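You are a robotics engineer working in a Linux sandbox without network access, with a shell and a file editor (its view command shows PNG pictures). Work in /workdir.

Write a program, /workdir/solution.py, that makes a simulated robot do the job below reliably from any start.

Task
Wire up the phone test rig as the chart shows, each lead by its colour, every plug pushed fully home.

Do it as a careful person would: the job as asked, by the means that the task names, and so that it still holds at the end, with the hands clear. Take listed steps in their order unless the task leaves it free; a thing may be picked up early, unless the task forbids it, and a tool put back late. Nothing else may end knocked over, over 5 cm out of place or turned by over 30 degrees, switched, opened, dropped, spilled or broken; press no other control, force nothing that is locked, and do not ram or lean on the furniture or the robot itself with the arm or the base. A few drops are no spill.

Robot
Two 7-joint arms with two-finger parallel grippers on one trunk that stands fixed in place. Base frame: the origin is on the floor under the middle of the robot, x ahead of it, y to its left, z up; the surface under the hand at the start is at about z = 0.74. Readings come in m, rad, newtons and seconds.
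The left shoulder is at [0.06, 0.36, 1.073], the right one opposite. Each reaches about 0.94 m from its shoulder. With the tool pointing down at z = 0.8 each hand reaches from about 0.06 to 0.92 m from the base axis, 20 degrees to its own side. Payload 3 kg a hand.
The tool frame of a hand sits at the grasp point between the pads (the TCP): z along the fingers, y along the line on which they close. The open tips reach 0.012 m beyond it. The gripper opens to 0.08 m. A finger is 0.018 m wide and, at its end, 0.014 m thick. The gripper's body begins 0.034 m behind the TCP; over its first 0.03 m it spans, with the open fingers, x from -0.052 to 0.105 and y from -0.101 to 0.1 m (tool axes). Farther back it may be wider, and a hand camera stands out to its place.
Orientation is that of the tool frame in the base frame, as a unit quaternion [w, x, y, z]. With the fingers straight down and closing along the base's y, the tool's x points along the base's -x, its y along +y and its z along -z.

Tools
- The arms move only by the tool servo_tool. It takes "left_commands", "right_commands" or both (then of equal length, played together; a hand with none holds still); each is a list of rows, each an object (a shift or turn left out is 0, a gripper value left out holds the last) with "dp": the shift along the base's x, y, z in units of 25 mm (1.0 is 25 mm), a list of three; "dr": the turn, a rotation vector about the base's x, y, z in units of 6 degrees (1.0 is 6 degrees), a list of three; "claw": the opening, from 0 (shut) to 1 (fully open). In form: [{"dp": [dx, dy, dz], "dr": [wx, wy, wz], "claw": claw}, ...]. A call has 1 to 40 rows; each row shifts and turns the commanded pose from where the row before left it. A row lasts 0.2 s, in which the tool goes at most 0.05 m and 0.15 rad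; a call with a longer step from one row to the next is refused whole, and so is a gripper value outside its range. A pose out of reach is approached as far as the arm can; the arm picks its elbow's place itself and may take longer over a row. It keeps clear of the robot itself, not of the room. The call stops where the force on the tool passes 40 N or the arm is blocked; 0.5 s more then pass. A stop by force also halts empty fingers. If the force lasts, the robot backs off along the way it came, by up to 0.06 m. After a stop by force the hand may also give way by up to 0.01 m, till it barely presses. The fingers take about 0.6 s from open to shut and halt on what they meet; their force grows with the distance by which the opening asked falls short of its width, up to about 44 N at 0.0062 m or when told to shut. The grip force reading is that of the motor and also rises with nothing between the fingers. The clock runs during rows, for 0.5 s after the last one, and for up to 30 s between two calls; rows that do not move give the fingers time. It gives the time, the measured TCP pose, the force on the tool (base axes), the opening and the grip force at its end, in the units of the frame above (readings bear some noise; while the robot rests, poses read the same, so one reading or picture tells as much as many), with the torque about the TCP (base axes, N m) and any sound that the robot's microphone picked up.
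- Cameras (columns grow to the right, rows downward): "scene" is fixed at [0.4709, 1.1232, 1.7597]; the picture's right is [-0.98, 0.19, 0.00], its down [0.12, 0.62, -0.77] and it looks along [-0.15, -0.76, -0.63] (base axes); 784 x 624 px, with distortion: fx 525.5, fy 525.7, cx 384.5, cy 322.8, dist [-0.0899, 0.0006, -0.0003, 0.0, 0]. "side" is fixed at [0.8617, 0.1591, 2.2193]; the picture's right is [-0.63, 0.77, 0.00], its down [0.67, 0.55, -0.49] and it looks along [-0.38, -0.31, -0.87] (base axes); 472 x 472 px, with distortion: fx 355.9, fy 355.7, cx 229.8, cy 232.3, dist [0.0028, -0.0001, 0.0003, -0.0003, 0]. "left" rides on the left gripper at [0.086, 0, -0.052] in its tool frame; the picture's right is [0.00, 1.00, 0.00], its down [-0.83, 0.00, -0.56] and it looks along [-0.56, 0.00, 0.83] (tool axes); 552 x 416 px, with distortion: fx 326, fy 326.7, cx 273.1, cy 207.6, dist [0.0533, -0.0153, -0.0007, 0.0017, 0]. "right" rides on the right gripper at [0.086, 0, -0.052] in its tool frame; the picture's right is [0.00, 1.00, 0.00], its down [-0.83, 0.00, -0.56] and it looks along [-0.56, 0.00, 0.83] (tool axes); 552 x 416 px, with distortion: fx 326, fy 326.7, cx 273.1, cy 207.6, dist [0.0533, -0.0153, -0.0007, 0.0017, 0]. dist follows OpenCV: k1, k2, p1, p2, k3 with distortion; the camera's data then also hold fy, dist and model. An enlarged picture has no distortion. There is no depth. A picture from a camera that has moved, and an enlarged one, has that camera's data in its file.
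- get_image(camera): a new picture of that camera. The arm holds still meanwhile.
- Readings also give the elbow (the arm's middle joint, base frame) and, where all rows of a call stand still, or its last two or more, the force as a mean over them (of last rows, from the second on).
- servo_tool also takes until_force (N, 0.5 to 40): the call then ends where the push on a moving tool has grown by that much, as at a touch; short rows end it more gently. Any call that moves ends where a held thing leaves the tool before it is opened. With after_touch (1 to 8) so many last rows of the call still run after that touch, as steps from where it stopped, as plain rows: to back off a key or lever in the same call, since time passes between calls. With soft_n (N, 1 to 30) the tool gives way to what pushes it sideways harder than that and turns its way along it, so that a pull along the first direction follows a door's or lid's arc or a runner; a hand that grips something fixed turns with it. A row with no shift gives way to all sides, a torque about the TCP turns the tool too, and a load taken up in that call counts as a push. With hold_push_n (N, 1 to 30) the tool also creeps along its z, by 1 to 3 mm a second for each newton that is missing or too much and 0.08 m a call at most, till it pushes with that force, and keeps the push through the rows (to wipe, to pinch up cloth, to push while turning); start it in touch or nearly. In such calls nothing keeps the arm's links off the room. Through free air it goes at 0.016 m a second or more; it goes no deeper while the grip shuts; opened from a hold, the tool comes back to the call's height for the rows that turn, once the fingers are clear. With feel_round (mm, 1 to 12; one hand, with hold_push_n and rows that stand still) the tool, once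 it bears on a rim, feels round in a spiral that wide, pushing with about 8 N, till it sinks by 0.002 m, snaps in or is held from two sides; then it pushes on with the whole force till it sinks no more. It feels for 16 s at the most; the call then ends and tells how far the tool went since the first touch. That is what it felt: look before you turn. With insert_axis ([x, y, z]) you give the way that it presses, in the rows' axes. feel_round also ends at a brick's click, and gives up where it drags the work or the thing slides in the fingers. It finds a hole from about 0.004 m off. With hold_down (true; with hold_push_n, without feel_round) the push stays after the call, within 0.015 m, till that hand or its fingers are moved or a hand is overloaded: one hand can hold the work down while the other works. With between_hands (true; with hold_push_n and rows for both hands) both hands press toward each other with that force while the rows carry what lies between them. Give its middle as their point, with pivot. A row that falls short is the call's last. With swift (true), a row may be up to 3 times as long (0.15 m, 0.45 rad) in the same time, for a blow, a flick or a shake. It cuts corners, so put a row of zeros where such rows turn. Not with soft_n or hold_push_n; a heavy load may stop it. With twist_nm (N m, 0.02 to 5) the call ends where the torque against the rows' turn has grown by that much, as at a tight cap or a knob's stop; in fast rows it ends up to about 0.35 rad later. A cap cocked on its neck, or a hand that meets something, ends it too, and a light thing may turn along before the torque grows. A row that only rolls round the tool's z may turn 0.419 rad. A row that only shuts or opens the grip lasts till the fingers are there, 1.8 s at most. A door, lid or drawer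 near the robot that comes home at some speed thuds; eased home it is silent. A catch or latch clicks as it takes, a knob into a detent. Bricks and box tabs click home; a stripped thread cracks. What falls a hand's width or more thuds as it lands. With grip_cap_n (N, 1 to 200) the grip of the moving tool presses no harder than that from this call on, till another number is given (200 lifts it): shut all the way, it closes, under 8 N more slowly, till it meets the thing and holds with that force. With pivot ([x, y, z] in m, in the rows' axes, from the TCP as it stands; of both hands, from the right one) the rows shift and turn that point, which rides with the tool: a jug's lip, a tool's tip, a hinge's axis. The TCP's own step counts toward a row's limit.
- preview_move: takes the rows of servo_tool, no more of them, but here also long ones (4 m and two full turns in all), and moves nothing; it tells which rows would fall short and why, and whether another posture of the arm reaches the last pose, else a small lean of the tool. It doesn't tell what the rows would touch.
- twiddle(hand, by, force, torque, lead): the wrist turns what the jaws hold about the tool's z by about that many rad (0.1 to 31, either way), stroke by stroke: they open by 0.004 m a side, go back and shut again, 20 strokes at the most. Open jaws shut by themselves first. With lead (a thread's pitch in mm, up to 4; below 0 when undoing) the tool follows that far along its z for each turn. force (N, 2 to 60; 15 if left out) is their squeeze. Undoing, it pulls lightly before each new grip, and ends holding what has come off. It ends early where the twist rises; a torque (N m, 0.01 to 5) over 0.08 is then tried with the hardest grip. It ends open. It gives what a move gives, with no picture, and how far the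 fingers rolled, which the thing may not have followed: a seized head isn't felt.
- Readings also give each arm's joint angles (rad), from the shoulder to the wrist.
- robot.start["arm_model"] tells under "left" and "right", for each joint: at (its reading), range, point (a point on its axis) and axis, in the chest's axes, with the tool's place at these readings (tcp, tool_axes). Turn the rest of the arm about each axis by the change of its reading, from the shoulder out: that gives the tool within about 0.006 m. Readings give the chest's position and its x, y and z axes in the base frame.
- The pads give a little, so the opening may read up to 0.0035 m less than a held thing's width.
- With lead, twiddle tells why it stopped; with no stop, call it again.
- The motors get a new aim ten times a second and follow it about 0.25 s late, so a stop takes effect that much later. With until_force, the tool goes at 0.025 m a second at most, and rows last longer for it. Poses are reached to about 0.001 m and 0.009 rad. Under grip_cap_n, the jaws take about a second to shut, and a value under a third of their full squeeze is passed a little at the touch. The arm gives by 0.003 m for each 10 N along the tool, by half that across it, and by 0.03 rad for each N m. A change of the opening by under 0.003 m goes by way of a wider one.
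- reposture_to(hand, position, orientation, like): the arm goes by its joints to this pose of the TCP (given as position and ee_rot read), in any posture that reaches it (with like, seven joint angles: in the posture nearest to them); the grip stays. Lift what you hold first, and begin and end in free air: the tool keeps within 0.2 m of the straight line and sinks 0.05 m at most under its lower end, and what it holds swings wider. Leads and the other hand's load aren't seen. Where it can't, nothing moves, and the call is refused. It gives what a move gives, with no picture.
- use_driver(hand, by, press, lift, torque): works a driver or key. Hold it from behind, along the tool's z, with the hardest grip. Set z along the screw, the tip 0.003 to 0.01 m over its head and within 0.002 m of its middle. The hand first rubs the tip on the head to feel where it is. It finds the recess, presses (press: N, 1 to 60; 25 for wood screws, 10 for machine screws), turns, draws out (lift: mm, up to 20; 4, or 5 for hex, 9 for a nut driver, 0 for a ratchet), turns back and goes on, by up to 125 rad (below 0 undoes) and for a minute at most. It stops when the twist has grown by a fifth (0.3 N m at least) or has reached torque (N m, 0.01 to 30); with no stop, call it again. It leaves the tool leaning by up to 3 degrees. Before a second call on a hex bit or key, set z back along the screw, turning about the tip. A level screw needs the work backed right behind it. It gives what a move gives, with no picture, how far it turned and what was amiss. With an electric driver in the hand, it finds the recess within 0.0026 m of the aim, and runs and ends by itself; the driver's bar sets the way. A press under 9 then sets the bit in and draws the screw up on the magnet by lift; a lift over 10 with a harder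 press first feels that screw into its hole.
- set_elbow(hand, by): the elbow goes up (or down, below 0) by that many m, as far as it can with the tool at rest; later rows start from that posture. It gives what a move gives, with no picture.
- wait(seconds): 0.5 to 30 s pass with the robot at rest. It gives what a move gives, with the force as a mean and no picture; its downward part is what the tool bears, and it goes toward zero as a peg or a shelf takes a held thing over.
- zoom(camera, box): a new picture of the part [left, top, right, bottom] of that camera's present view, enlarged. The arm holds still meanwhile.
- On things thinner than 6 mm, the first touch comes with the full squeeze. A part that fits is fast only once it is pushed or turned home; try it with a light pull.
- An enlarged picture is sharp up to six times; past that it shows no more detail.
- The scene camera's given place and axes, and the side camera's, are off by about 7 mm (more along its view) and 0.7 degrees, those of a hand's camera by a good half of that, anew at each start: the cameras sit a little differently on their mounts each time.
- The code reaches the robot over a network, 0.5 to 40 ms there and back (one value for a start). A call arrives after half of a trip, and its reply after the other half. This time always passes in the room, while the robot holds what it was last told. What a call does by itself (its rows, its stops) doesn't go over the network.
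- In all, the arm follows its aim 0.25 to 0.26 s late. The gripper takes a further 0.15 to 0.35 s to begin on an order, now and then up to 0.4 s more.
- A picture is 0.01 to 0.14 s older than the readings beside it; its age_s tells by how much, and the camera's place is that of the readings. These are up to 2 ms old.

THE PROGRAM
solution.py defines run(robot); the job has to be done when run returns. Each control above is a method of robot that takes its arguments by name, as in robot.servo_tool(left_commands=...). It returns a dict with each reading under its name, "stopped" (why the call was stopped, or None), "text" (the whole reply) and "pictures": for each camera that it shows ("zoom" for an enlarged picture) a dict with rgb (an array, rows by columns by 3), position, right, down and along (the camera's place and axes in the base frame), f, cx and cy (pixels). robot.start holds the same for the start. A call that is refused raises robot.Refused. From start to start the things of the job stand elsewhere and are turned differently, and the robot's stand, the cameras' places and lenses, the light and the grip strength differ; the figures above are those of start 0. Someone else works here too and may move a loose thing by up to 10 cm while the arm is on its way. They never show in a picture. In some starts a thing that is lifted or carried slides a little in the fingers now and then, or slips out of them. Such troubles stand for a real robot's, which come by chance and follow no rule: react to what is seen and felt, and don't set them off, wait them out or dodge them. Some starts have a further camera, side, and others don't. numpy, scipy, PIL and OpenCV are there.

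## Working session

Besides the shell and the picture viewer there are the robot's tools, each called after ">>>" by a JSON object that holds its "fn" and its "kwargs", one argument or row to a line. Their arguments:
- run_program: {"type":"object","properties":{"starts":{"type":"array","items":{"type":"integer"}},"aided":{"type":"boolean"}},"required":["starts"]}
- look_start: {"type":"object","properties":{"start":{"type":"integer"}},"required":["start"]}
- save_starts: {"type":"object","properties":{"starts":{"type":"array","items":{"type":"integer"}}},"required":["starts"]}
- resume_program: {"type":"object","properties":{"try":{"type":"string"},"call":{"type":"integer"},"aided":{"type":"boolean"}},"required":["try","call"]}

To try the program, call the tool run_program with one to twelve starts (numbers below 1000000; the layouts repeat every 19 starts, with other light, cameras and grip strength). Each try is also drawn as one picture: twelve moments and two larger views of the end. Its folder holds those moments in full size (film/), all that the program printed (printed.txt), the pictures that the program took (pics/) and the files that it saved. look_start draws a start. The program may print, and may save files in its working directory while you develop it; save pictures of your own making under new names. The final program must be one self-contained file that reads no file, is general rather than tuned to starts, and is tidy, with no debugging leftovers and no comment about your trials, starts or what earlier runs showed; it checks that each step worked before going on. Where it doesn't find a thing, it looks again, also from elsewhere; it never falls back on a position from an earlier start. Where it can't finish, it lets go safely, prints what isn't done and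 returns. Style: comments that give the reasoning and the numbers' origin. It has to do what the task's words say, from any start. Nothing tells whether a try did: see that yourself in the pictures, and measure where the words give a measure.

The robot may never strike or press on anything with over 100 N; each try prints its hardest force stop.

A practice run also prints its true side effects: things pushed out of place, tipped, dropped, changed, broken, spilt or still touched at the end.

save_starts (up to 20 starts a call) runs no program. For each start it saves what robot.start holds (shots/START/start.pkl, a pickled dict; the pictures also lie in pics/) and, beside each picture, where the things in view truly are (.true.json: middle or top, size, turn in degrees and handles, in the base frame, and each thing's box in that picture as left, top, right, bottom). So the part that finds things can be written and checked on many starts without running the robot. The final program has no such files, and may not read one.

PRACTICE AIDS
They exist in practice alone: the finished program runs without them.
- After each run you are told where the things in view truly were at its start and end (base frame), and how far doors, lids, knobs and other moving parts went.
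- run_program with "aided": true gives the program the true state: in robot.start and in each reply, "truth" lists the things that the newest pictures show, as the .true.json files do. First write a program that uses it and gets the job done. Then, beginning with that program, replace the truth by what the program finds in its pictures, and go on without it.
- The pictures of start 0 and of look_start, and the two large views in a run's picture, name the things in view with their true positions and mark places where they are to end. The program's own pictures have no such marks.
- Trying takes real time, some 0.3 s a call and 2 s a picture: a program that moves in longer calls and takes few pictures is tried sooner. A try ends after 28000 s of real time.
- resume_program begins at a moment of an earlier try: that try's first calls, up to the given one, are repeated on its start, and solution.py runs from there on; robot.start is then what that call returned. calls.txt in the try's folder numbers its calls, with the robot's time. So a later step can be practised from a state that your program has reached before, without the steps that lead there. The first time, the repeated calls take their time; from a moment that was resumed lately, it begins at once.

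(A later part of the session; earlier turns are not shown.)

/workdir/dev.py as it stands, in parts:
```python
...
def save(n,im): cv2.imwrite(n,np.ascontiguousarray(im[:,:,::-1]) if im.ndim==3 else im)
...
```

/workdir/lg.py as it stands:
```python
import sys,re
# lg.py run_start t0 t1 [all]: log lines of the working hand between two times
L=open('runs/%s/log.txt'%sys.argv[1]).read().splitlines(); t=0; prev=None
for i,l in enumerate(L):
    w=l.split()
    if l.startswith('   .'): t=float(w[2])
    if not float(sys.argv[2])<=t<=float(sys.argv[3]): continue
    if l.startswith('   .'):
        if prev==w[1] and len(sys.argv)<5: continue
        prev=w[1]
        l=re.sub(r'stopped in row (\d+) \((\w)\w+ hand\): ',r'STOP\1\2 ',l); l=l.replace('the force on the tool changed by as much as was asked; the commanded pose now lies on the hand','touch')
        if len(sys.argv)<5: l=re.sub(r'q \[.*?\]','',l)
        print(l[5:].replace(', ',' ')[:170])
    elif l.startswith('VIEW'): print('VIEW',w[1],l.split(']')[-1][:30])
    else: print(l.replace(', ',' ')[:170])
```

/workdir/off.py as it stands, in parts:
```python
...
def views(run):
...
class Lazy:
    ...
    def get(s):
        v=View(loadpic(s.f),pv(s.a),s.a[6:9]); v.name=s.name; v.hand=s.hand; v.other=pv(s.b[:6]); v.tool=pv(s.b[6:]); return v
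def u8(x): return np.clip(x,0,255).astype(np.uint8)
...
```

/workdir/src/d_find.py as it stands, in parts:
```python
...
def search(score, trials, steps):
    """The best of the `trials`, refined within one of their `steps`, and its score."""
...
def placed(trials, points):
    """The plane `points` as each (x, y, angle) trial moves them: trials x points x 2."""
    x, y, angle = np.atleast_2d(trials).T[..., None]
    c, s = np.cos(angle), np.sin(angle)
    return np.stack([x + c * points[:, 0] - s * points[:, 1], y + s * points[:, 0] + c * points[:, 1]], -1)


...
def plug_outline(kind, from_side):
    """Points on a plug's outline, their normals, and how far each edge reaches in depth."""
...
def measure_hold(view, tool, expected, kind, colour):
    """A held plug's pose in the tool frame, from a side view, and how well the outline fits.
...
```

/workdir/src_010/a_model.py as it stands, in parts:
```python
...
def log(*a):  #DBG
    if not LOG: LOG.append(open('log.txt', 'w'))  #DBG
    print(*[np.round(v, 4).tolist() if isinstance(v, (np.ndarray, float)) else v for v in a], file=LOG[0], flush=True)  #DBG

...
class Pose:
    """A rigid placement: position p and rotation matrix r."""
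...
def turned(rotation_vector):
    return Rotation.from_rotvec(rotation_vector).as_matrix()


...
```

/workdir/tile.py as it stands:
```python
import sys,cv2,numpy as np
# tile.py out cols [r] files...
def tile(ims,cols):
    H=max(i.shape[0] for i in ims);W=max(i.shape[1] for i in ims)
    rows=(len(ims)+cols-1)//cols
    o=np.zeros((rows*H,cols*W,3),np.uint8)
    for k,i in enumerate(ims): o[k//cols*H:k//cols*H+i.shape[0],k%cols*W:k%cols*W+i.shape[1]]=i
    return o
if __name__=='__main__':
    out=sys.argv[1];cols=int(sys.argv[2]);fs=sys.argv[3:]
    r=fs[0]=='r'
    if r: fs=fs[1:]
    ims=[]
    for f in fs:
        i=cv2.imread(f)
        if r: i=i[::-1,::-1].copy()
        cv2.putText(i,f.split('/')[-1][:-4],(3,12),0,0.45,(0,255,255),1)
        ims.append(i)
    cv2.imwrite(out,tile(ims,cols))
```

```bash
cd /workdir && rm -f v/a.png; python3 lg.py 012_start12 455 560 all | grep -v " r \[" | cut -c1-190 | head -40; python3 sh.py 012_start12:448c:455s:497s:440 012_start6:865:870c 012_start3:825:835c
```

```text
192 456.2 l [-0.1554 -0.1257 0.0159] e [0.2 0.1 0.5] F [0.7 0.7 0.4] w 0.0197 q [-2.0 -0.7 2.2 2.6 -1.1 -0.3 -1.2]  
193 457.8 l [-0.1554 -0.1257 0.0159] e [0.2 0.1 0.5] F [-1.7 1.0 -0.3] w 0.0102 q [-2.0 -0.7 2.2 2.6 -1.1 -0.3 -1.2]  
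194 465.1 l [-0.0813 -0.1112 0.0806] e [-0.4 -0.1 0.2] F [-0.3 0.3 -0.9] w 0.0102 q [-2.7 -0.3 2.7 2.5 -1.0 -0.1 -2.0]  
195 466.2 l [-0.0808 -0.1114 0.0756] e [0.1 -0.3 0.2] F [0.2 0.3 -0.2] w 0.0102 q [-2.7 -0.4 2.7 2.6 -0.8 -0.2 -2.2]  
VIEW 196_zoom  side red banana 0.00207 0.000
HOLD 0.4954 [0.3 0.0 0.9] -0.191 0.0102
197 471.1 l [-0.039 -0.1109 0.0457] e [0.3 0.5 -0.1] F [-0.8 -0.3 0.0] w 0.0102 q [-2.8 -0.5 2.8 2.4 -0.8 -0.1 -2.2]  
198 483.7 l [-0.0317 -0.1115 0.0457] e [7.6 -0.1 -0.1] F [-2.9 -0.8 2.6] w 0.0102 q [-2.8 -0.5 2.9 2.4 -0.8 -0.1 -2.2]  
INSERT METER A left 18 off [-11.4 -0.5 0.3] drift [-0.4 -0.3 0.3] [] 483.7
199 496.2 l [-0.0317 -0.1114 0.0457] e [0.0 0.1 0.0] F [-2.2 -1.8 1.8] w 0.0102 q [-2.8 -0.5 2.9 2.4 -0.8 -0.1 -2.2]  
INSERT METER A left 28 off [-11.4 -0.4 0.3] drift [-0.4 -0.3 0.3] [] 496.2
200 498.4 l [-0.0564 -0.1107 0.0456] e [0.3 0.7 -0.1] F [0.4 0.2 -1.0] w 0.0102 q [-2.7 -0.5 2.7 2.5 -0.8 -0.2 -2.2]  
201 500.5 l [-0.0807 -0.1109 0.0741] e [0.6 0.2 -0.3] F [-0.7 -0.3 0.3] w 0.0102 q [-2.6 -0.4 2.7 2.6 -0.8 -0.2 -2.2]  
VIEW 202_zoom  side red banana 0.00270 -0.00
HOLD 0.5005 [0.0 0.0 -0.3] -0.191 0.0102
203 505.4 l [-0.0393 -0.1107 0.046] e [0.0 0.7 -0.0] F [-0.4 1.3 0.2] w 0.0102 q [-2.8 -0.5 2.8 2.4 -0.8 -0.1 -2.2]  
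204 517.9 l [-0.0326 -0.1116 0.0458] e [6.7 -0.2 -0.2] F [-2.4 -2.2 -0.2] w 0.0102 q [-2.9 -0.5 2.9 2.4 -0.8 -0.1 -2.2]  
INSERT METER A left 18 off [-12.3 -0.6 0.0] drift [-0.4 -0.3 0.3] [] 517.9
205 530.5 l [-0.0326 -0.1115 0.0458] e [0.0 0.1 0.0] F [-2.2 -0.8 0.6] w 0.0102 q [-2.9 -0.5 2.9 2.4 -0.8 -0.1 -2.2]  
INSERT METER A left 28 off [-12.3 -0.5 0.0] drift [-0.4 -0.3 0.3] [] 530.5
206 532.6 l [-0.0565 -0.1115 0.0451] e [1.1 -0.0 -0.7] F [-0.3 0.6 -0.6] w 0.0102 q [-2.7 -0.5 2.7 2.5 -0.8 -0.2 -2.2]  
207 534.7 l [-0.081 -0.1107 0.0742] e [0.3 0.4 -0.5] F [-0.2 0.1 0.5] w 0.0102 q [-2.6 -0.4 2.7 2.6 -0.9 -0.2 -2.2]  
VIEW 208_zoom  side red banana 0.00261 -0.00
HOLD 0.4816 [0.3 0.0 0.5] 0.0 0.0102
209 540.0 l [-0.0398 -0.1114 0.0457] e [-0.2 0.0 0.2] F [-0.0 0.1 -0.3] w 0.0102 q [-2.8 -0.5 2.8 2.4 -0.9 -0.2 -2.2]  
210 552.5 l [-0.0291 -0.1115 0.0454] e [10.5 -0.1 -0.1] F [-1.8 -2.8 0.1] w 0.0102 q [-2.9 -0.5 2.9 2.4 -0.9 -0.1 -2.2]  
INSERT METER A left 18 off [-8.4 -0.4 0.3] drift [-0.4 -0.3 0.3] [] 552.5
```

View /workdir/v/a.png

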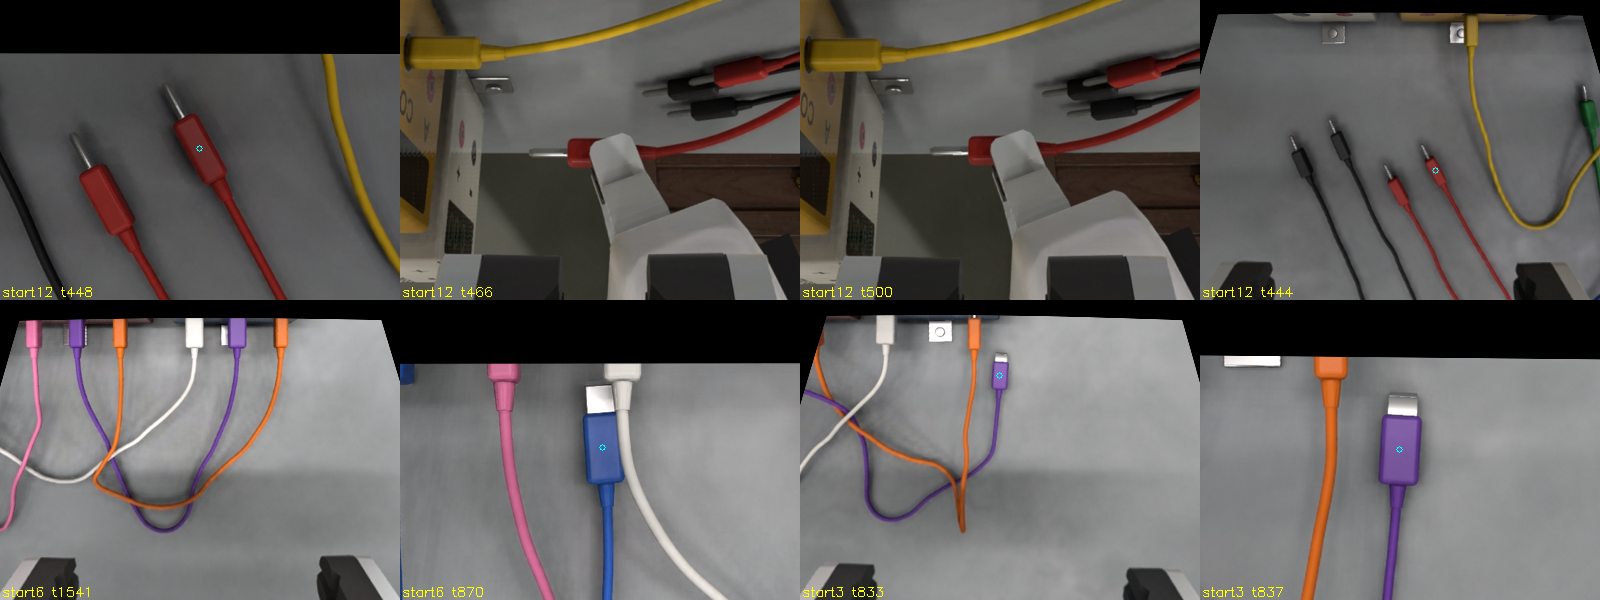

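```bash
cd /workdir && rm -f v/a.png; grep -n "=====" runs/012_start14/log.txt | awk '$2=="orange"||$2=="purple"{printf "%s%s@%d ",$2,$3,$4}'; echo;  grep "=====" runs/012_start15/log.txt | awk '$2=="orange"||$2=="white"{printf "%s%s@%d ",$2,$3,$4}'; echo; python3 sh.py 012_start14:300:340:380:422:987:1050:1121:1311 012_start15:1144:1289:1350:1400
```

```text
orange1@253 orange1@296 orange2@325 orange3@355 orange4@391 purple1@422 purple2@446 purple3@468 purple4@489 orange5@987 orange6@1027 orange7@1058 orange8@1090 purple5@1121 purple6@1152 purple7@1177 purple8@1199 orange9@1311 orange10@1351 purple9@1397 purple1@1438 
orange1@815 orange1@856 orange2@873 orange3@902 orange4@943 white1@1144 white2@1165 white3@1195 white1@1244 orange5@1289 orange6@1307 orange7@1330 orange8@1352 orange9@1382 orange10@1404 orange11@1442 
```

View /workdir/v/a.png

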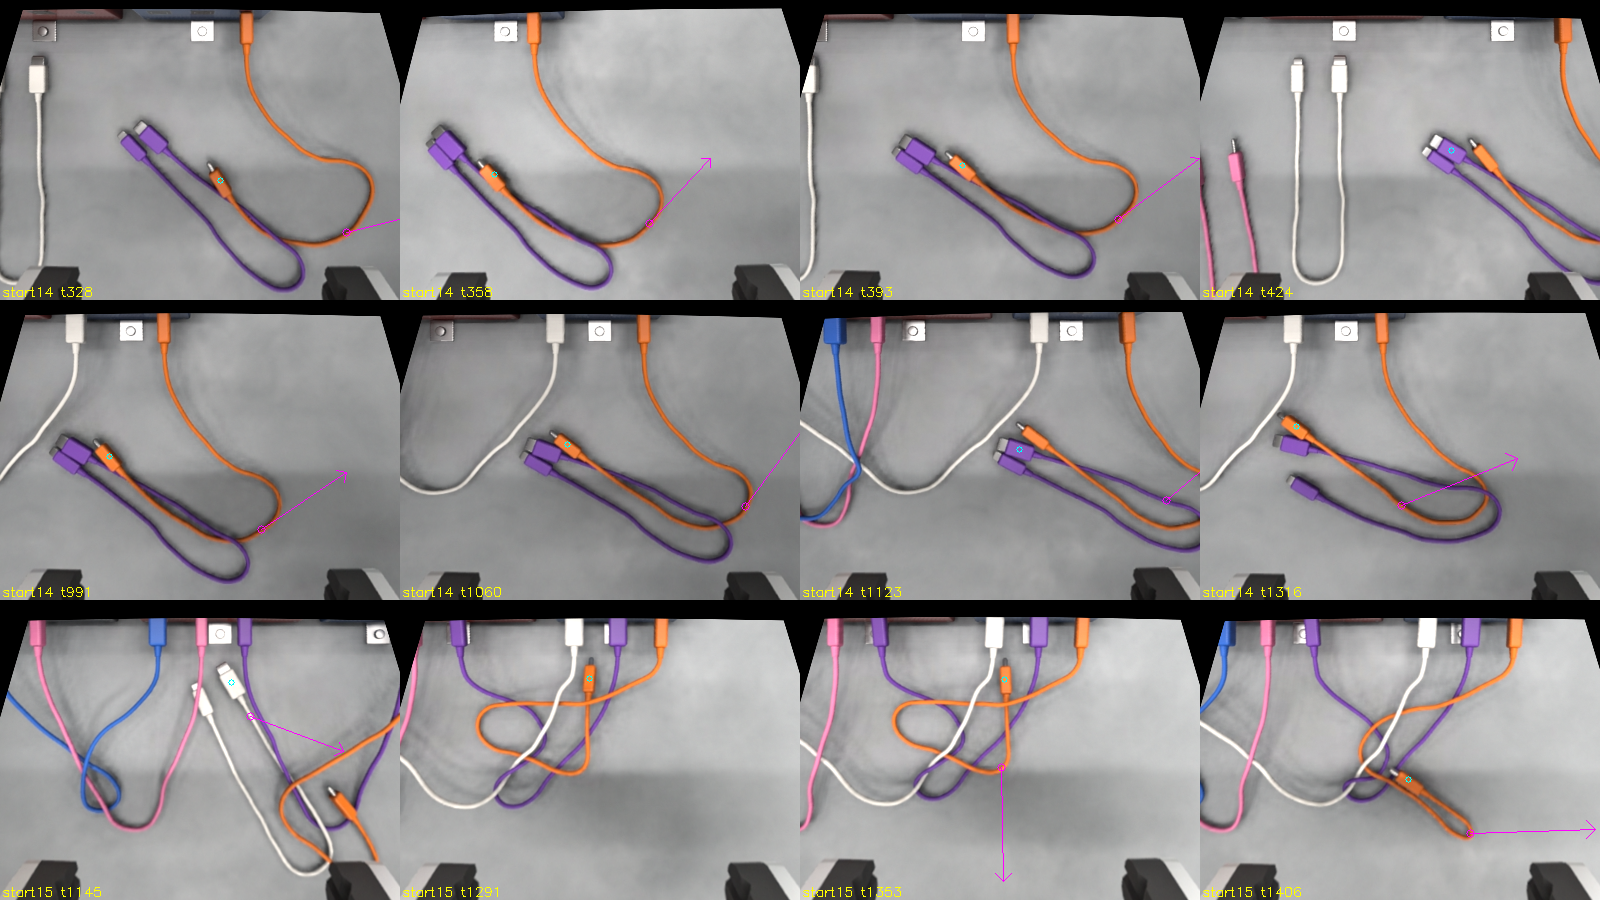

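```bash
cd /workdir && cat > t17.py <<'E'
import glob,re,sys,json,numpy as np
for d in sorted(glob.glob('runs/01[0-9]_start*')):
    txt=open(d+'/log.txt').read()
    for blk in txt.split('=====')[1:]:
        m=re.search(r'CLOSE (\w+) .*grip \((?:np.float\d+\()?([\d.]+)\)?, (?:np.float\d+\()?([\d.]+)\)?, (-?\d+), (\d+)\)',blk)
        if not m or 'PULL' in blk: continue
        tilt=np.radians(int(m.group(5))); z0=0.001+0.009*np.sin(tilt)+0.012*np.cos(tilt)
        rows=[(json.loads(re.search(r'\[.*?\]',l).group(0)),float(re.search(r' w (\S+)',l).group(1))) for l in blk[m.end():].splitlines() if l.startswith('   .')]
        g=[(p,w) for p,w in rows if p[2]<0.03 and 0.006<w<float(m.group(3))-0.003]
        if g and g[0][0][2]-z0>0.0018:
            print(d[5:],m.group(1),'cost',m.group(2),'high %.1f'%((g[0][0][2]-z0)*1e3),'w',g[0][1],[l[:48] for l in blk.splitlines() if l.startswith(('HOLD','TROUBLE'))][:2],['snap' in l for l in blk.splitlines() if l.startswith('INSERT')])
E
python3 t17.py
```

```text
010_start1 purple cost 0.4 high 2.7 w 0.0114 ['HOLD 0.5184 [0.8, 0.0, 1.2] 1.4324 0.0114'] [True]
010_start10 green cost 1.1 high 3.6 w 0.0099 ['HOLD 0.4315 [4.5, 0.0, 0.1] 0.4775 0.0099'] [True]
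010_start10 purple cost 0.5 high 3.5 w 0.0146 ['HOLD 0.5332 [0.2, 0.0, 1.6] 0.9549 0.0146'] [True]
010_start2 green cost 3.4 high 5.7 w 0.0098 ['HOLD 0.4834 [-1.0, 0.0, 0.8] -0.4775 0.0098'] [True]
010_start3 orange cost 0.6 high 2.9 w 0.0101 ['HOLD 0.4717 [-0.2, -0.0, 0.4] 0.0 0.0101'] [True]
010_start3 orange cost 4.2 high 3.8 w 0.0103 ['HOLD 0.3537 [-0.5, -0.0, 3.3] 6.1112 0.0103'] [False, True]
010_start3 blue cost 1.8 high 4.2 w 0.0143 ['HOLD 0.4268 [-0.3, 0.0, 0.5] 0.4775 0.0143', 'HOLD 0.4225 [0.0, 0.0, 0.0] 0.4775 0.0143'] [False, False, False]
010_start3 white cost 3.2 high 4.0 w 0.0154 ['HOLD 0.382 [-0.8, 0.0, 0.5] 0.9549 0.0154'] [True]
012_start10 red cost 6.3 high 2.1 w 0.0103 ['HOLD 0.5132 [-0.2, -0.0, 2.4] -7.5439 0.0103'] [True]
012_start12 pink cost 0.7 high 2.9 w 0.009 ['HOLD 0.4985 [1.8, 0.0, 1.1] 0.4775 0.009'] [True]
012_start12 blue cost 6.5 high 2.7 w 0.0141 ['HOLD 0.4399 [2.2, 0.0, 1.6] 0.9549 0.0141'] [True]
012_start12 blue cost 1.9 high 2.6 w 0.0144 ['HOLD 0.3887 [1.7, 0.0, 0.5] -1.6233 0.014'] [True]
012_start13 blue cost 3.7 high 3.0 w 0.0143 ['HOLD 0.3649 [7.0, 0.0, 8.1] 16.0426 0.0145'] [True]
012_start14 pink cost 0.1 high 2.2 w 0.0094 ['HOLD 0.4525 [-1.0, -0.0, -0.4] 0.9549 0.0094'] [True]
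012_start14 blue cost 0.0 high 1.8 w 0.0145 ['HOLD 0.3936 [-0.3, -0.0, 0.7] 0.0 0.0145'] [True]
012_start14 green cost 1.2 high 5.3 w 0.0102 ['HOLD 0.3892 [3.0, 0.0, 0.9] -0.4775 0.0102'] [True]
012_start14 orange cost 6.9 high 5.1 w 0.0105 ['HOLD 0.4431 [1.7, 0.0, 0.1] -1.9099 0.0105'] [True]
012_start14 purple cost 1.6 high 2.2 w 0.0118 ['HOLD 0.4742 [1.2, 0.0, 0.7] -1.6233 0.0118'] [True]
012_start15 blue cost 3.6 high 2.8 w 0.014 ['HOLD 0.4813 [0.2, 0.0, 1.2] 1.1459 0.014'] [True]
012_start16 blue cost 2.7 high 2.6 w 0.0144 ['TROUBLE the left hand stopped in row 7 (left han'] []
012_start16 purple cost 2.0 high 2.9 w 0.0147 ['HOLD 0.5373 [1.0, 0.0, 0.1] 0.0 0.0147'] [True]
012_start17 purple cost 1.2 high 2.8 w 0.0114 ['HOLD 0.5718 [-0.8, 0.0, 0.4] 0.0 0.0114'] [True]
012_start17 white cost 12.5 high 3.1 w 0.015 ['HOLD 0.148 [-5.7, 0.0, -4.3] 4.0107 0.0149', 'TROUBLE the white plug sits badly in the fingers'] []
012_start2 purple cost 2.6 high 3.1 w 0.015 ['HOLD 0.5418 [0.7, 0.0, 0.7] 0.0 0.015'] [True]
012_start3 orange cost 0.2 high 4.0 w 0.0105 ['HOLD 0.5185 [-0.3, -0.0, 0.4] 0.0 0.0105'] [True]
012_start3 purple cost 1.7 high 4.2 w 0.0112 ['HOLD 0.5126 [-0.2, 0.0, 0.8] 0.6684 0.0112'] [True]
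012_start3 purple cost 0.5 high 4.1 w 0.0151 ['HOLD 0.5402 [-0.3, 0.0, 0.9] 0.0 0.0151'] [True]
012_start4 pink cost 0.9 high 3.4 w 0.0089 ['HOLD 0.5387 [1.7, -0.0, 2.5] 9.4536 0.0088'] [True]
012_start6 white cost 1.0 high 3.1 w 0.0115 ['HOLD 0.331 [1.8, -0.0, 2.1] 5.9204 0.0115'] [True]
012_start9 red cost 2.6 high 5.5 w 0.0096 ['HOLD 0.5871 [-0.7, 0.0, 0.3] 0.4775 0.0096'] [True]
012_start9 blue cost 4.8 high 3.1 w 0.0138 ['HOLD 0.5817 [4.5, 0.0, 0.5] 0.0 0.0137'] [True]
012_start9 blue cost 2.3 high 3.8 w 0.0141 ['TROUBLE the right hand stopped in row 17 (right '] []
```

```bash
cd /workdir && rm -f v/a.png; python3 lg.py 012_start2 335 450 | grep -v "^VIEW" | cut -c1-140 | head -64; python3 sh.py 012_start2:345:385:425:445
```

```text
133 335.6 l [-0.0388 -0.0011 0.046] e [0.2 -0.7 0.5] F [0.6 -0.5 1.1] w 0.0105   
134 336.8 l [-0.0389 -0.0011 0.0451] e [0.1 -0.7 -0.4] F [0.0 0.2 0.1] w 0.0105   
135 342.7 l [-0.0197 -0.0005 0.046] e [19.3 0.0 0.5] F [-0.6 -0.7 -0.1] w 0.0105  snap STOP3l it sank and bears again or is held from two si
INSERT SUPPLY - left 18 off [0.1 -0.4 0.5] drift [-0.1 -0.4 0.5] ['snap'] 342.7
136 344.0 l [-0.0196 -0.0005 0.046] e [0.1 0.0 0.0] F [-0.3 -0.4 -0.6] w 0.0182   
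137 347.0 l [-0.0312 -0.0005 0.0897] e [0.4 -0.1 -0.3] F [0.5 -0.2 1.1] w 0.0182   
===== black 1 347.0
138 348.5 l [-0.1195 -0.0164 0.1864] e [0.1 0.3 -1.1] F [-0.1 0.8 -0.5] w 0.0801   
140 351.4 l [-0.1197 -0.103 0.1883] e [-0.1 -1.3 0.8] F [0.6 -0.3 -0.1] w 0.0801   
FOUND black [(0.38 [-0.103 -0.106] -44 'banana')]
142 355.0 l [-0.1724 -0.1059 0.0978] e [-0.3 -0.3 0.3] F [-0.1 0.4 0.1] w 0.0801   
CLOSE black 0.5131 [-0.1025 -0.1048] -43.5676 FIXTURE GND grip (13.9 0.0268 -24 20) False
PULL black 3.9707 [-0.1459 -0.0635 0.013] -47.8648 [-0.2385 0.0389 0.013] -47.8648 spot -0.1972 -0.0047
144 359.9 l [-0.1458 -0.0633 0.0903] e [0.1 0.2 0.3] F [-0.7 0.3 -0.6] w 0.0135   
145 361.3 l [-0.1452 -0.0642 0.0504] e [0.7 -0.7 -0.6] F [0.0 0.3 0.1] w 0.0135   
146 362.4 l [-0.1456 -0.0638 0.0509] e [0.3 -0.3 -0.1] F [0.1 -0.5 -0.6] w 0.0135   
147 364.8 l [-0.1459 -0.0632 0.0176] e [0.0 0.3 0.6] F [0.1 0.1 -0.6] w 0.0135   
148 366.5 l [-0.146 -0.0632 0.0124] e [-0.1 0.3 1.4] F [-0.2 0.3 2.8] w 0.0135   
149 367.6 l [-0.1461 -0.0632 0.0124] e [-0.1 0.0 -0.5] F [-0.3 0.3 0.9] w 0.0135   
150 369.0 l [-0.1461 -0.0632 0.0124] e [-0.1 0.0 -0.5] F [0.7 -0.7 -0.2] w 0.0027   
PINCH 0.0027 -0.0006
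151 373.4 l [-0.1922 -0.0119 0.023] e [46.3 -50.7 -0.0] F [3.5 -2.2 0.1] w 0.0027   STOP8l the force on the tool changed by as much as was a
152 374.7 l [-0.1917 -0.0118 0.0162] e [0.5 0.1 0.2] F [3.8 -1.3 1.0] w 0.0027   
TROUBLE the left hand stopped in row 8 (left hand): the force on the tool changed by as much as was asked; the commanded pose now lies on th
153 376.1 l [-0.191 -0.0118 0.0161] e [1.2 0.1 0.1] F [6.2 -1.9 0.8] w 0.0091   
154 378.3 l [-0.1938 -0.0125 0.045] e [9.2 -0.7 -45.0] F [6.3 -1.9 0.5] w 0.0092   STOP9l the force on the tool changed by as much as was as
NOTE caught while rising
155 380.0 l [-0.194 -0.0124 0.0302] e [-0.2 0.1 0.2] F [8.5 -3.3 1.6] w 0.0092   
156 383.6 l [-0.1856 -0.0125 0.0889] e [-1.6 -0.1 -1.1] F [5.1 -2.2 -2.0] w 0.0092   
===== black 2 383.6
157 385.9 l [-0.1219 -0.0035 0.1873] e [-2.3 1.2 -0.2] F [0.3 -0.6 -1.0] w 0.0797   
FOUND black [(0.34 [-0.157 -0.07] 109 'banana')]
159 389.6 l [-0.2273 -0.0698 0.0977] e [-0.7 0.1 0.2] F [-0.1 0.1 -0.4] w 0.0797   
CLOSE black 0.6145 [-0.1546 -0.0779] -69.6008 FIXTURE GND grip (9.3 0.016 -70 20) True
PULL black 4.949 [-0.1652 -0.0436 0.013] -76.0466 [-0.1898 0.0554 0.013] -76.0466 spot -0.1806 0.0206
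161 394.5 l [-0.1652 -0.0431 0.0884] e [0.0 0.4 -1.6] F [-0.2 -0.1 -0.7] w 0.0129   
162 395.8 l [-0.1656 -0.0443 0.051] e [-0.4 -0.8 -0.0] F [0.2 0.3 0.5] w 0.0129   
163 396.9 l [-0.1653 -0.0434 0.0509] e [-0.1 0.1 -0.1] F [-0.0 -0.2 0.3] w 0.0129   
164 399.3 l [-0.1654 -0.0438 0.0176] e [-0.2 -0.3 0.6] F [1.0 0.1 0.1] w 0.0129   
165 401.0 l [-0.1653 -0.0429 0.012] e [-0.1 0.6 1.0] F [-0.3 0.5 2.3] w 0.0129   
166 402.1 l [-0.1653 -0.0429 0.012] e [0.0 0.0 -0.5] F [0.1 0.8 1.4] w 0.0129   
167 403.7 l [-0.1653 -0.043 0.012] e [0.0 -0.1 -0.5] F [0.8 -0.7 -0.7] w 0.0031   
PINCH 0.0031 -0.001
168 407.8 l [-0.1793 0.0162 0.0234] e [10.5 -39.2 0.4] F [2.9 -1.5 -0.1] w 0.003   STOP9l the force on the tool changed by as much as was as
169 409.1 l [-0.1794 0.016 0.0165] e [-0.1 -0.2 0.5] F [4.1 -2.7 0.3] w 0.003   
TROUBLE the left hand stopped in row 9 (left hand): the force on the tool changed by as much as was asked; the commanded pose now lies on th
170 411.5 l [-0.1771 0.0148 0.0177] e [2.2 -1.4 1.7] F [3.9 -2.6 1.1] w 0.0099   
171 413.2 l [-0.1803 0.0145 0.0325] e [8.8 -0.3 -57.5] F [5.3 -3.8 0.8] w 0.01   STOP6l the force on the tool changed by as much as was aske
NOTE caught while rising
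172 414.9 l [-0.1802 0.0144 0.0176] e [0.1 -0.1 0.1] F [9.5 -6.3 2.0] w 0.01   
173 419.1 l [-0.1713 0.0149 0.0869] e [-1.1 0.5 -3.1] F [4.5 -2.5 -2.3] w 0.0101   STOP17l the force on the tool changed by as much as was a
NOTE caught while rising
174 420.9 l [-0.1722 0.0162 0.0722] e [-0.9 1.3 0.3] F [2.0 -1.2 -1.1] w 0.01   
175 422.2 l [-0.1741 0.0154 0.074] e [38.1 -0.8 -16.0] F [3.0 -2.1 -1.8] w 0.01   STOP4l the force on the tool changed by as much as was ask
NOTE caught while rising
176 423.9 l [-0.1755 0.0167 0.0598] e [-1.4 1.3 0.8] F [2.7 -1.9 -0.5] w 0.01   
===== black 3 423.9
177 426.4 l [-0.1337 0.0078 0.1485] e [-14.1 -12.8 -39.0] F [-1.9 -3.5 1.8] w 0.08   STOP10l the force on the tool passed its limit at 47 N 
TROUBLE the left hand stopped in row 10 (left hand): the force on the tool passed its limit at 47 N (the readings are from after the stop); 
===== black 4 426.4
178 428.1 l [-0.1188 0.0233 0.186] e [0.8 2.7 -1.5] F [-0.3 -0.2 -0.9] w 0.08   
180 431.2 l [-0.1851 0.0207 0.2074] e [0.9 0.0 -0.6] F [0.5 -0.3 -0.1] w 0.08   
182 434.2 l [-0.1196 -0.0354 0.1877] e [0.1 -0.0 0.2] F [0.9 -0.6 -0.4] w 0.08   
FOUND black [(0.29 [-0.169 -0.036] -98 'banana')]
```

View /workdir/v/a.png

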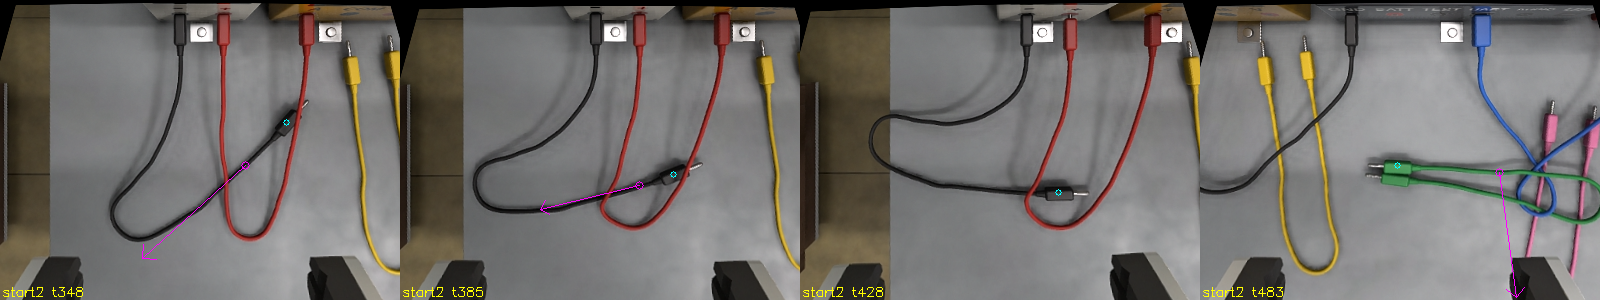

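```bash
cd /workdir && rm -f v/a.png; python3 lg.py 012_start17 1030 1200 | grep -E "^(=====|CLOSE|HOLD|INSERT|TROUBLE|VIEW.*side)" | cut -c1-130; python3 sh.py 012_start17:1040c:1045s:1075s:1110s:1165c:1170s:1205s:1400s
```

```text
===== white 2 1030.9
CLOSE white 0.5596 [-0.1058 -0.5544] 20.3992 FIXTURE USB grip (5.5 0.017 20 20) True
VIEW 466_zoom  side white usb-c 0.00879 0.00
HOLD 0.3944 [0.0 -0.0 -4.3] 17.6662 0.0112
INSERT FIXTURE USB right 18 off [-2.4 0.1 1.2] drift [-0.1 -0.1 0.1] [] 1069.6
INSERT FIXTURE USB right 28 off [-2.4 0.1 1.3] drift [-0.1 -0.1 0.1] [] 1086.8
VIEW 472_zoom  side white usb-c 0.00735 0.00
HOLD 0.3407 [-1.0 -0.0 -0.7] 7.0665 0.0112
INSERT FIXTURE USB right 18 off [6.9 0.1 13.8] drift [-0.1 -0.1 0.1] [] 1109.6
INSERT FIXTURE USB right 28 off [7.2 0.8 13.7] drift [-0.1 -0.1 0.1] [] 1126.7
VIEW 481_zoom  side white usb-c 0.00632 0.00
HOLD 0.4317 [-17.2 -0.0 -4.3] 9.9313 0.0112
TROUBLE the white plug sits badly in the fingers
===== white 3 1144.5
CLOSE white 0.8977 [-0.1201 -0.4486] 14.5225 FIXTURE USB grip (7.6 0.017 15 20) False
===== white 4 1175.3
CLOSE white 0.8706 [-0.1144 -0.4811] 60.4775 FIXTURE USB grip (0.0 0.021 60 20) False
```

View /workdir/v/a.png

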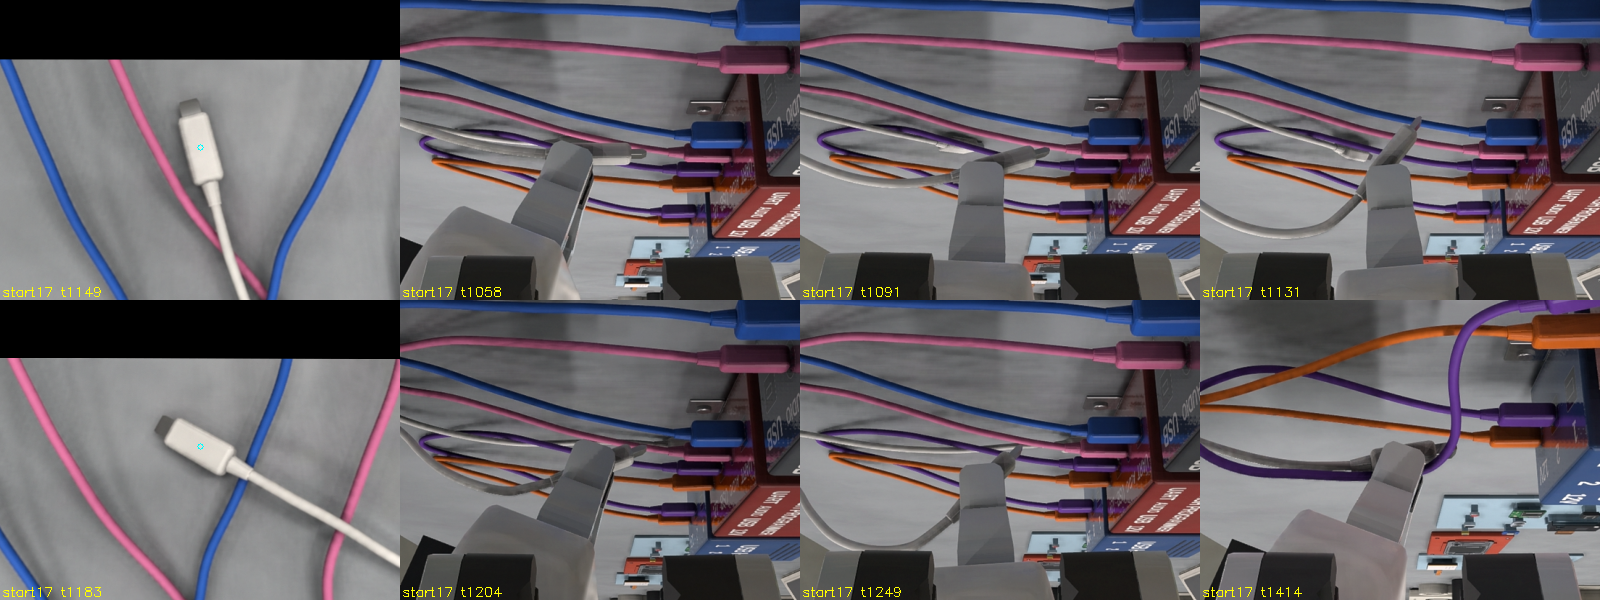

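```bash
cd /workdir && cat off.py | head -50; cat > t18.py <<'E'
from off import *
import glob
ims=[]
for d in sorted(glob.glob('runs/012_start*')):
    run=d[5:]
    for l in views(run):
        w=l.tag.split()
        if w[0]=='side' and w[1]==sys.argv[1]:
            a=np.array(w[3:9],float); exp=Pose(a[:3],turned(a[3:])); v=l.get()
            held,q=measure_hold(v,l.other,exp,w[2],w[1]); sheet,fit=measure_hold.debug
            im=u8(sheet.rgb*1.15).copy()
            for p in placed(fit,plug_outline(w[2],True)[0])[0]:
                r,c=((sheet.corner-p)/sheet.step).astype(int); cv2.circle(im,(c,r),1,(255,0,0),-1)
            im=np.ascontiguousarray(cv2.resize(np.rot90(im,-1)[40:260,60:500],(264,132),interpolation=cv2.INTER_AREA))
            cv2.putText(im,'%s %.2f %.0f'%(run[9:],q,np.degrees(fit[2])),(2,12),0,.45,(255,255,0),1); ims.append(im)
save('v/a.png',tile(ims,6))
E
rm -f v/a.png; python3 t18.py white
```

```text
# offline helpers
import glob,json,re,sys
for f in sorted(glob.glob('/workdir/src/[a-z]_*.py')): exec(compile(open(f).read(),f,'exec'))
def log(*a): print(*[np.round(v,4).tolist() if isinstance(v,(np.ndarray,float)) else v for v in a])
from dev import loadpic,save
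from tile import tile
def pv(v): return Pose(v[:3],turned(v[3:6]))
def views(run):
    run=glob.glob(f'/workdir/runs/{run}')[0]
    L=[l for l in open(run+'/log.txt') if l.startswith(('VIEW','SHOT'))]
    fs=[f for f in sorted(glob.glob(run+'/pics/*.png'),key=lambda f:int(f.split('/')[-1].split('_')[0])) if not f.split('/')[-1].startswith('000')]
    if not any(l.startswith('SHOT') for l in L): fs=fs[10:]
    out=[]
    for l,f in zip(L,fs):
        if l.startswith('SHOT'): continue
        a,b=[np.array(json.loads(x)) for x in re.findall(r'\[.*?\]',l)[:2]]
        out.append(Lazy(f,l.split()[2],a,b,l))
    return out
class Lazy:
    def __init__(s,f,hand,a,b,l): s.f,s.hand,s.a,s.b,s.l=f,hand,a,b,l; s.name=f.split('/')[-1][:-4]; s.tag=l.strip().split(']')[-1].strip()
    def get(s):
        v=View(loadpic(s.f),pv(s.a),s.a[6:9]); v.name=s.name; v.hand=s.hand; v.other=pv(s.b[:6]); v.tool=pv(s.b[6:]); return v
def u8(x): return np.clip(x,0,255).astype(np.uint8)
KIND_OF=dict(black=['banana'],red=['banana'],yellow=['banana'],green=['banana'],blue=['uart'],pink=['audio'],white=['usb-a','usb-c'],purple=['usb-a','usb-c'],orange=['barrel'])
def draw(m,found,sc=1):
    im=cv2.resize(u8(m.rgb*np.where(m.seen,1,.4)[...,None]),None,fx=sc,fy=sc,interpolation=cv2.INTER_CUBIC)
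    for p in found:
        w=KINDS[p.kind].width/2; t=.014+KINDS[p.kind].tip
        q=placed([*p.place,p.heading],np.array([[-.014,-w],[.014,-w],[.014,0],[t,0],[.014,0],[.014,w],[-.014,w]]))[0]
        px=topx(m,q,sc)
        cv2.polylines(im,[(px*8).astype(np.int32)],True,(0,255,255),1,cv2.LINE_AA,3)
        cv2.putText(im,'%d'%(p.score*100),tuple(int(v) for v in px[0]+[0,12]),0,.4,(255,255,0),1)
    return im
def topx(m,q,sc=1): return (((m.corner-q)/m.step+.5)*sc-.5)[...,::-1]Traceback (most recent call last):
  File "/workdir/t18.py", line 10, in <module>
    held,q=measure_hold(v,l.other,exp,w[2],w[1]); sheet,fit=measure_hold.debug
                          ^^^^^^^
AttributeError: 'Lazy' object has no attribute 'other'
```

View /workdir/v/a.png

```text
The path /workdir/v/a.png does not exist. Please provide a valid path.
```

```bash
cd /workdir && sed -i 's/measure_hold(v,l.other/measure_hold(v,v.other/' t18.py && rm -f v/a.png; python3 t18.py white
```

```text
(no output)
```

View /workdir/v/a.png

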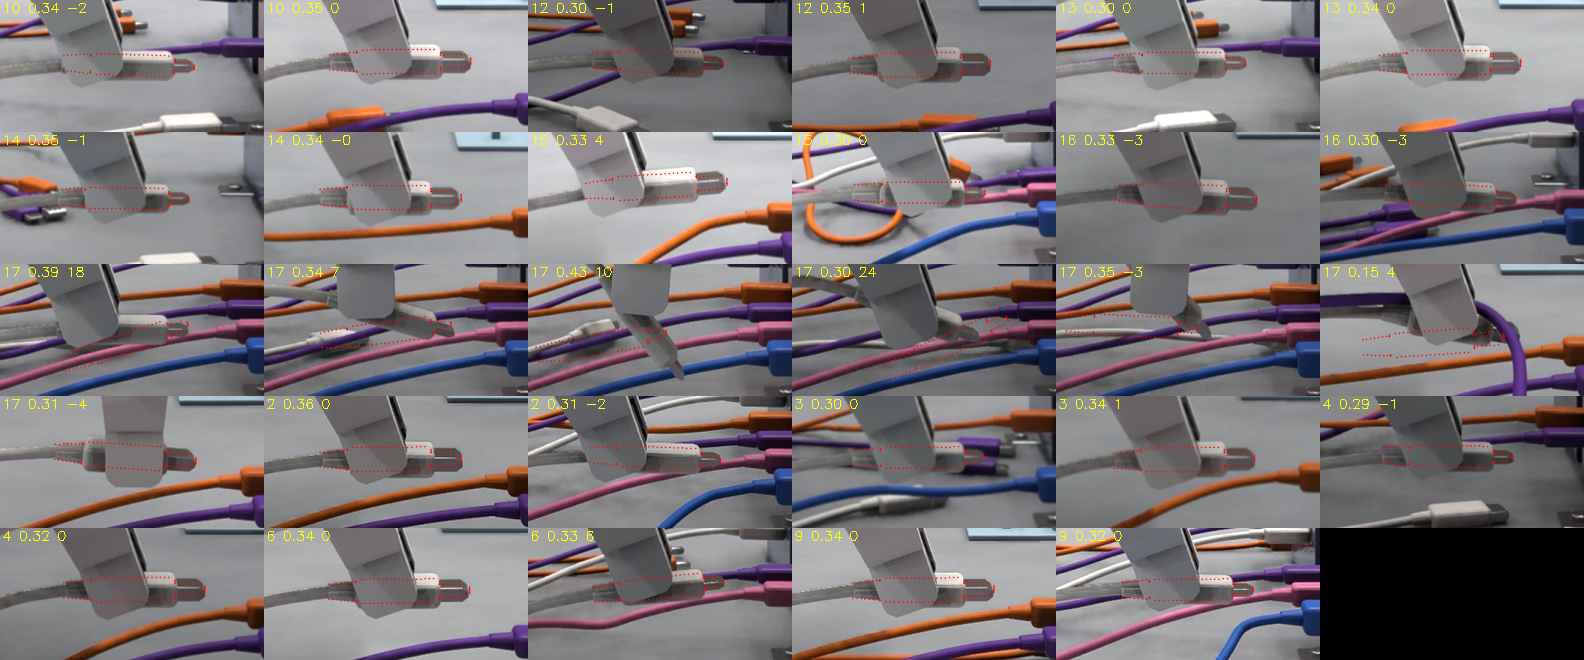

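```bash
cd /workdir && grep -n -A12 "===== press SUPPLY_+" runs/012_start2/log.txt | cut -c1-170 | grep -v " r \["; grep -n " 12[0-9][0-9]\.[0-9] s" runs/012_start2/calls.txt | head -16; grep -c "" runs/012_start2/calls.txt; grep -n "pop" runs/012_start2/log.txt | cut -c1-200
```

```text
831:===== press SUPPLY_+ 1202.2
832-   . 505 1204.1 l [-0.0212, -0.0388, 0.0922] e [0.9, -0.3, 0.5] F [-0.2, 0.0, 0.9] w 0.022 q [-0.3, 0.6, 0.4, 2.0, -0.9, 0.3, -2.3]  
834-   . 506 1205.2 l [-0.0218, -0.0383, 0.0861] e [0.3, 0.2, -0.6] F [0.8, -0.1, 0.9] w 0.022 q [-0.3, 0.6, 0.4, 2.0, -0.9, 0.3, -2.3]  
835-   . 507 1207.6 l [-0.0215, -0.0382, 0.0529] e [0.6, 0.3, 0.2] F [-0.1, 0.7, -0.1] w 0.022 q [-0.2, 0.7, 0.3, 2.0, -1.0, 0.2, -2.2]  
836-   . 508 1208.9 l [-0.0223, -0.0386, 0.0466] e [-0.2, -0.1, -0.1] F [-0.5, -0.1, 0.3] w 0.022 q [-0.2, 0.7, 0.3, 2.0, -1.0, 0.2, -2.2]  
837-   . 509 1210.4 l [-0.0222, -0.0386, 0.0467] e [-0.1, -0.1, 0.0] F [-0.7, -0.7, -0.3] w 0.0102 q [-0.2, 0.7, 0.3, 2.0, -1.0, 0.2, -2.2]  
838-   . 510 1227.3 l [-0.0184, -0.0385, 0.0469] e [3.7, 0.1, 0.2] F [-6.4, -1.0, 0.0] w 0.0102 q [-0.2, 0.7, 0.3, 2.0, -1.0, 0.3, -2.2]  
839-INSERT SUPPLY + left 18 off [1.5, -0.2, 0.6] drift [-0.0, -0.6, 0.8] [] 1227.3
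840-   . 511 1229.3 l [-0.0184, -0.0385, 0.0469] e [0.0, 0.0, 0.0] F [0.3, -0.5, 0.8] w 0.0182 q [-0.2, 0.7, 0.3, 2.0, -1.0, 0.3, -2.2]  
841-   . 512 1232.0 l [-0.0274, -0.0378, 0.0914] e [3.0, 0.6, 1.4] F [0.8, -0.5, 1.8] w 0.0182 q [-0.3, 0.6, 0.4, 2.1, -0.9, 0.3, -2.3]  
842-===== press METER_A 1232.0
843-   . 513 1234.1 l [-0.0201, -0.1121, 0.0928] e [2.0, -0.5, 1.1] F [-0.1, 0.2, 0.4] w 0.0222 q [-0.2, 0.6, 0.4, 2.0, -0.9, 0.3, -2.2]  
514:514 1202.2 s servo_tool
515:515 1204.1 s servo_tool
516:516 1205.2 s servo_tool
517:517 1207.6 s servo_tool
518:518 1208.9 s servo_tool
519:519 1210.4 s servo_tool
520:520 1227.3 s servo_tool
521:521 1229.3 s servo_tool
522:522 1232.0 s servo_tool
523:523 1234.1 s servo_tool
524:524 1235.3 s servo_tool
525:525 1236.4 s servo_tool
526:526 1237.5 s servo_tool
527:527 1238.7 s servo_tool
528:528 1241.0 s servo_tool
529:529 1242.3 s servo_tool
692
```

```bash
cd /workdir && cp solution.py solution_012.py && cat > solution.py <<'E'
import numpy as np
def run(robot):
    x0 = robot.start["left_position"][0]
    def go(dx, n=1, **k):
        r = robot.servo_tool(left_commands=[{"dp": [dx / 25 / n, 0, 0]}] * n + [{}] * 2, **k)
        print("%.1f:%.1f%s" % ((r["left_position"][0] - x0) * 1e3, r["left_contact_force"][0], "*" + str(r.get("heard")) if r.get("heard") else ""), "S" if r["stopped"] else "", end=" ")
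        return r
    def out(n):
        print("\nout", end=" ")
        for _ in range(n): go(-0.7)
    def back(n):
        print("\nin", end=" ")
        for _ in range(n): go(0.7)
    out(12); back(15); out(15); 
    print("\nfar", end=" "); go(-7, 4); go(7, 4)
    back(15); out(13)
    print("\npush", end=" "); r = go(14, 7, until_force=18); print(r["text"][:400]); go(0)
    out(5)
    r = robot.servo_tool(left_commands=[{"claw": .25}, {}, {}])
    r = robot.servo_tool(left_commands=[{"dp": [0, 0, 1.5]}] * 3)
    r = robot.servo_tool(right_commands=[{"dp": [0, 0, 1.9]}] * 2 + [{"dp": [1.9, 0, 0]}] * 12, left_commands=[{"dp": [-.1, 0, 0]}] * 14)
    print("\n", r["stopped"], "|", r["text"][:500], list(r))
E
```

```text
(no output)
```

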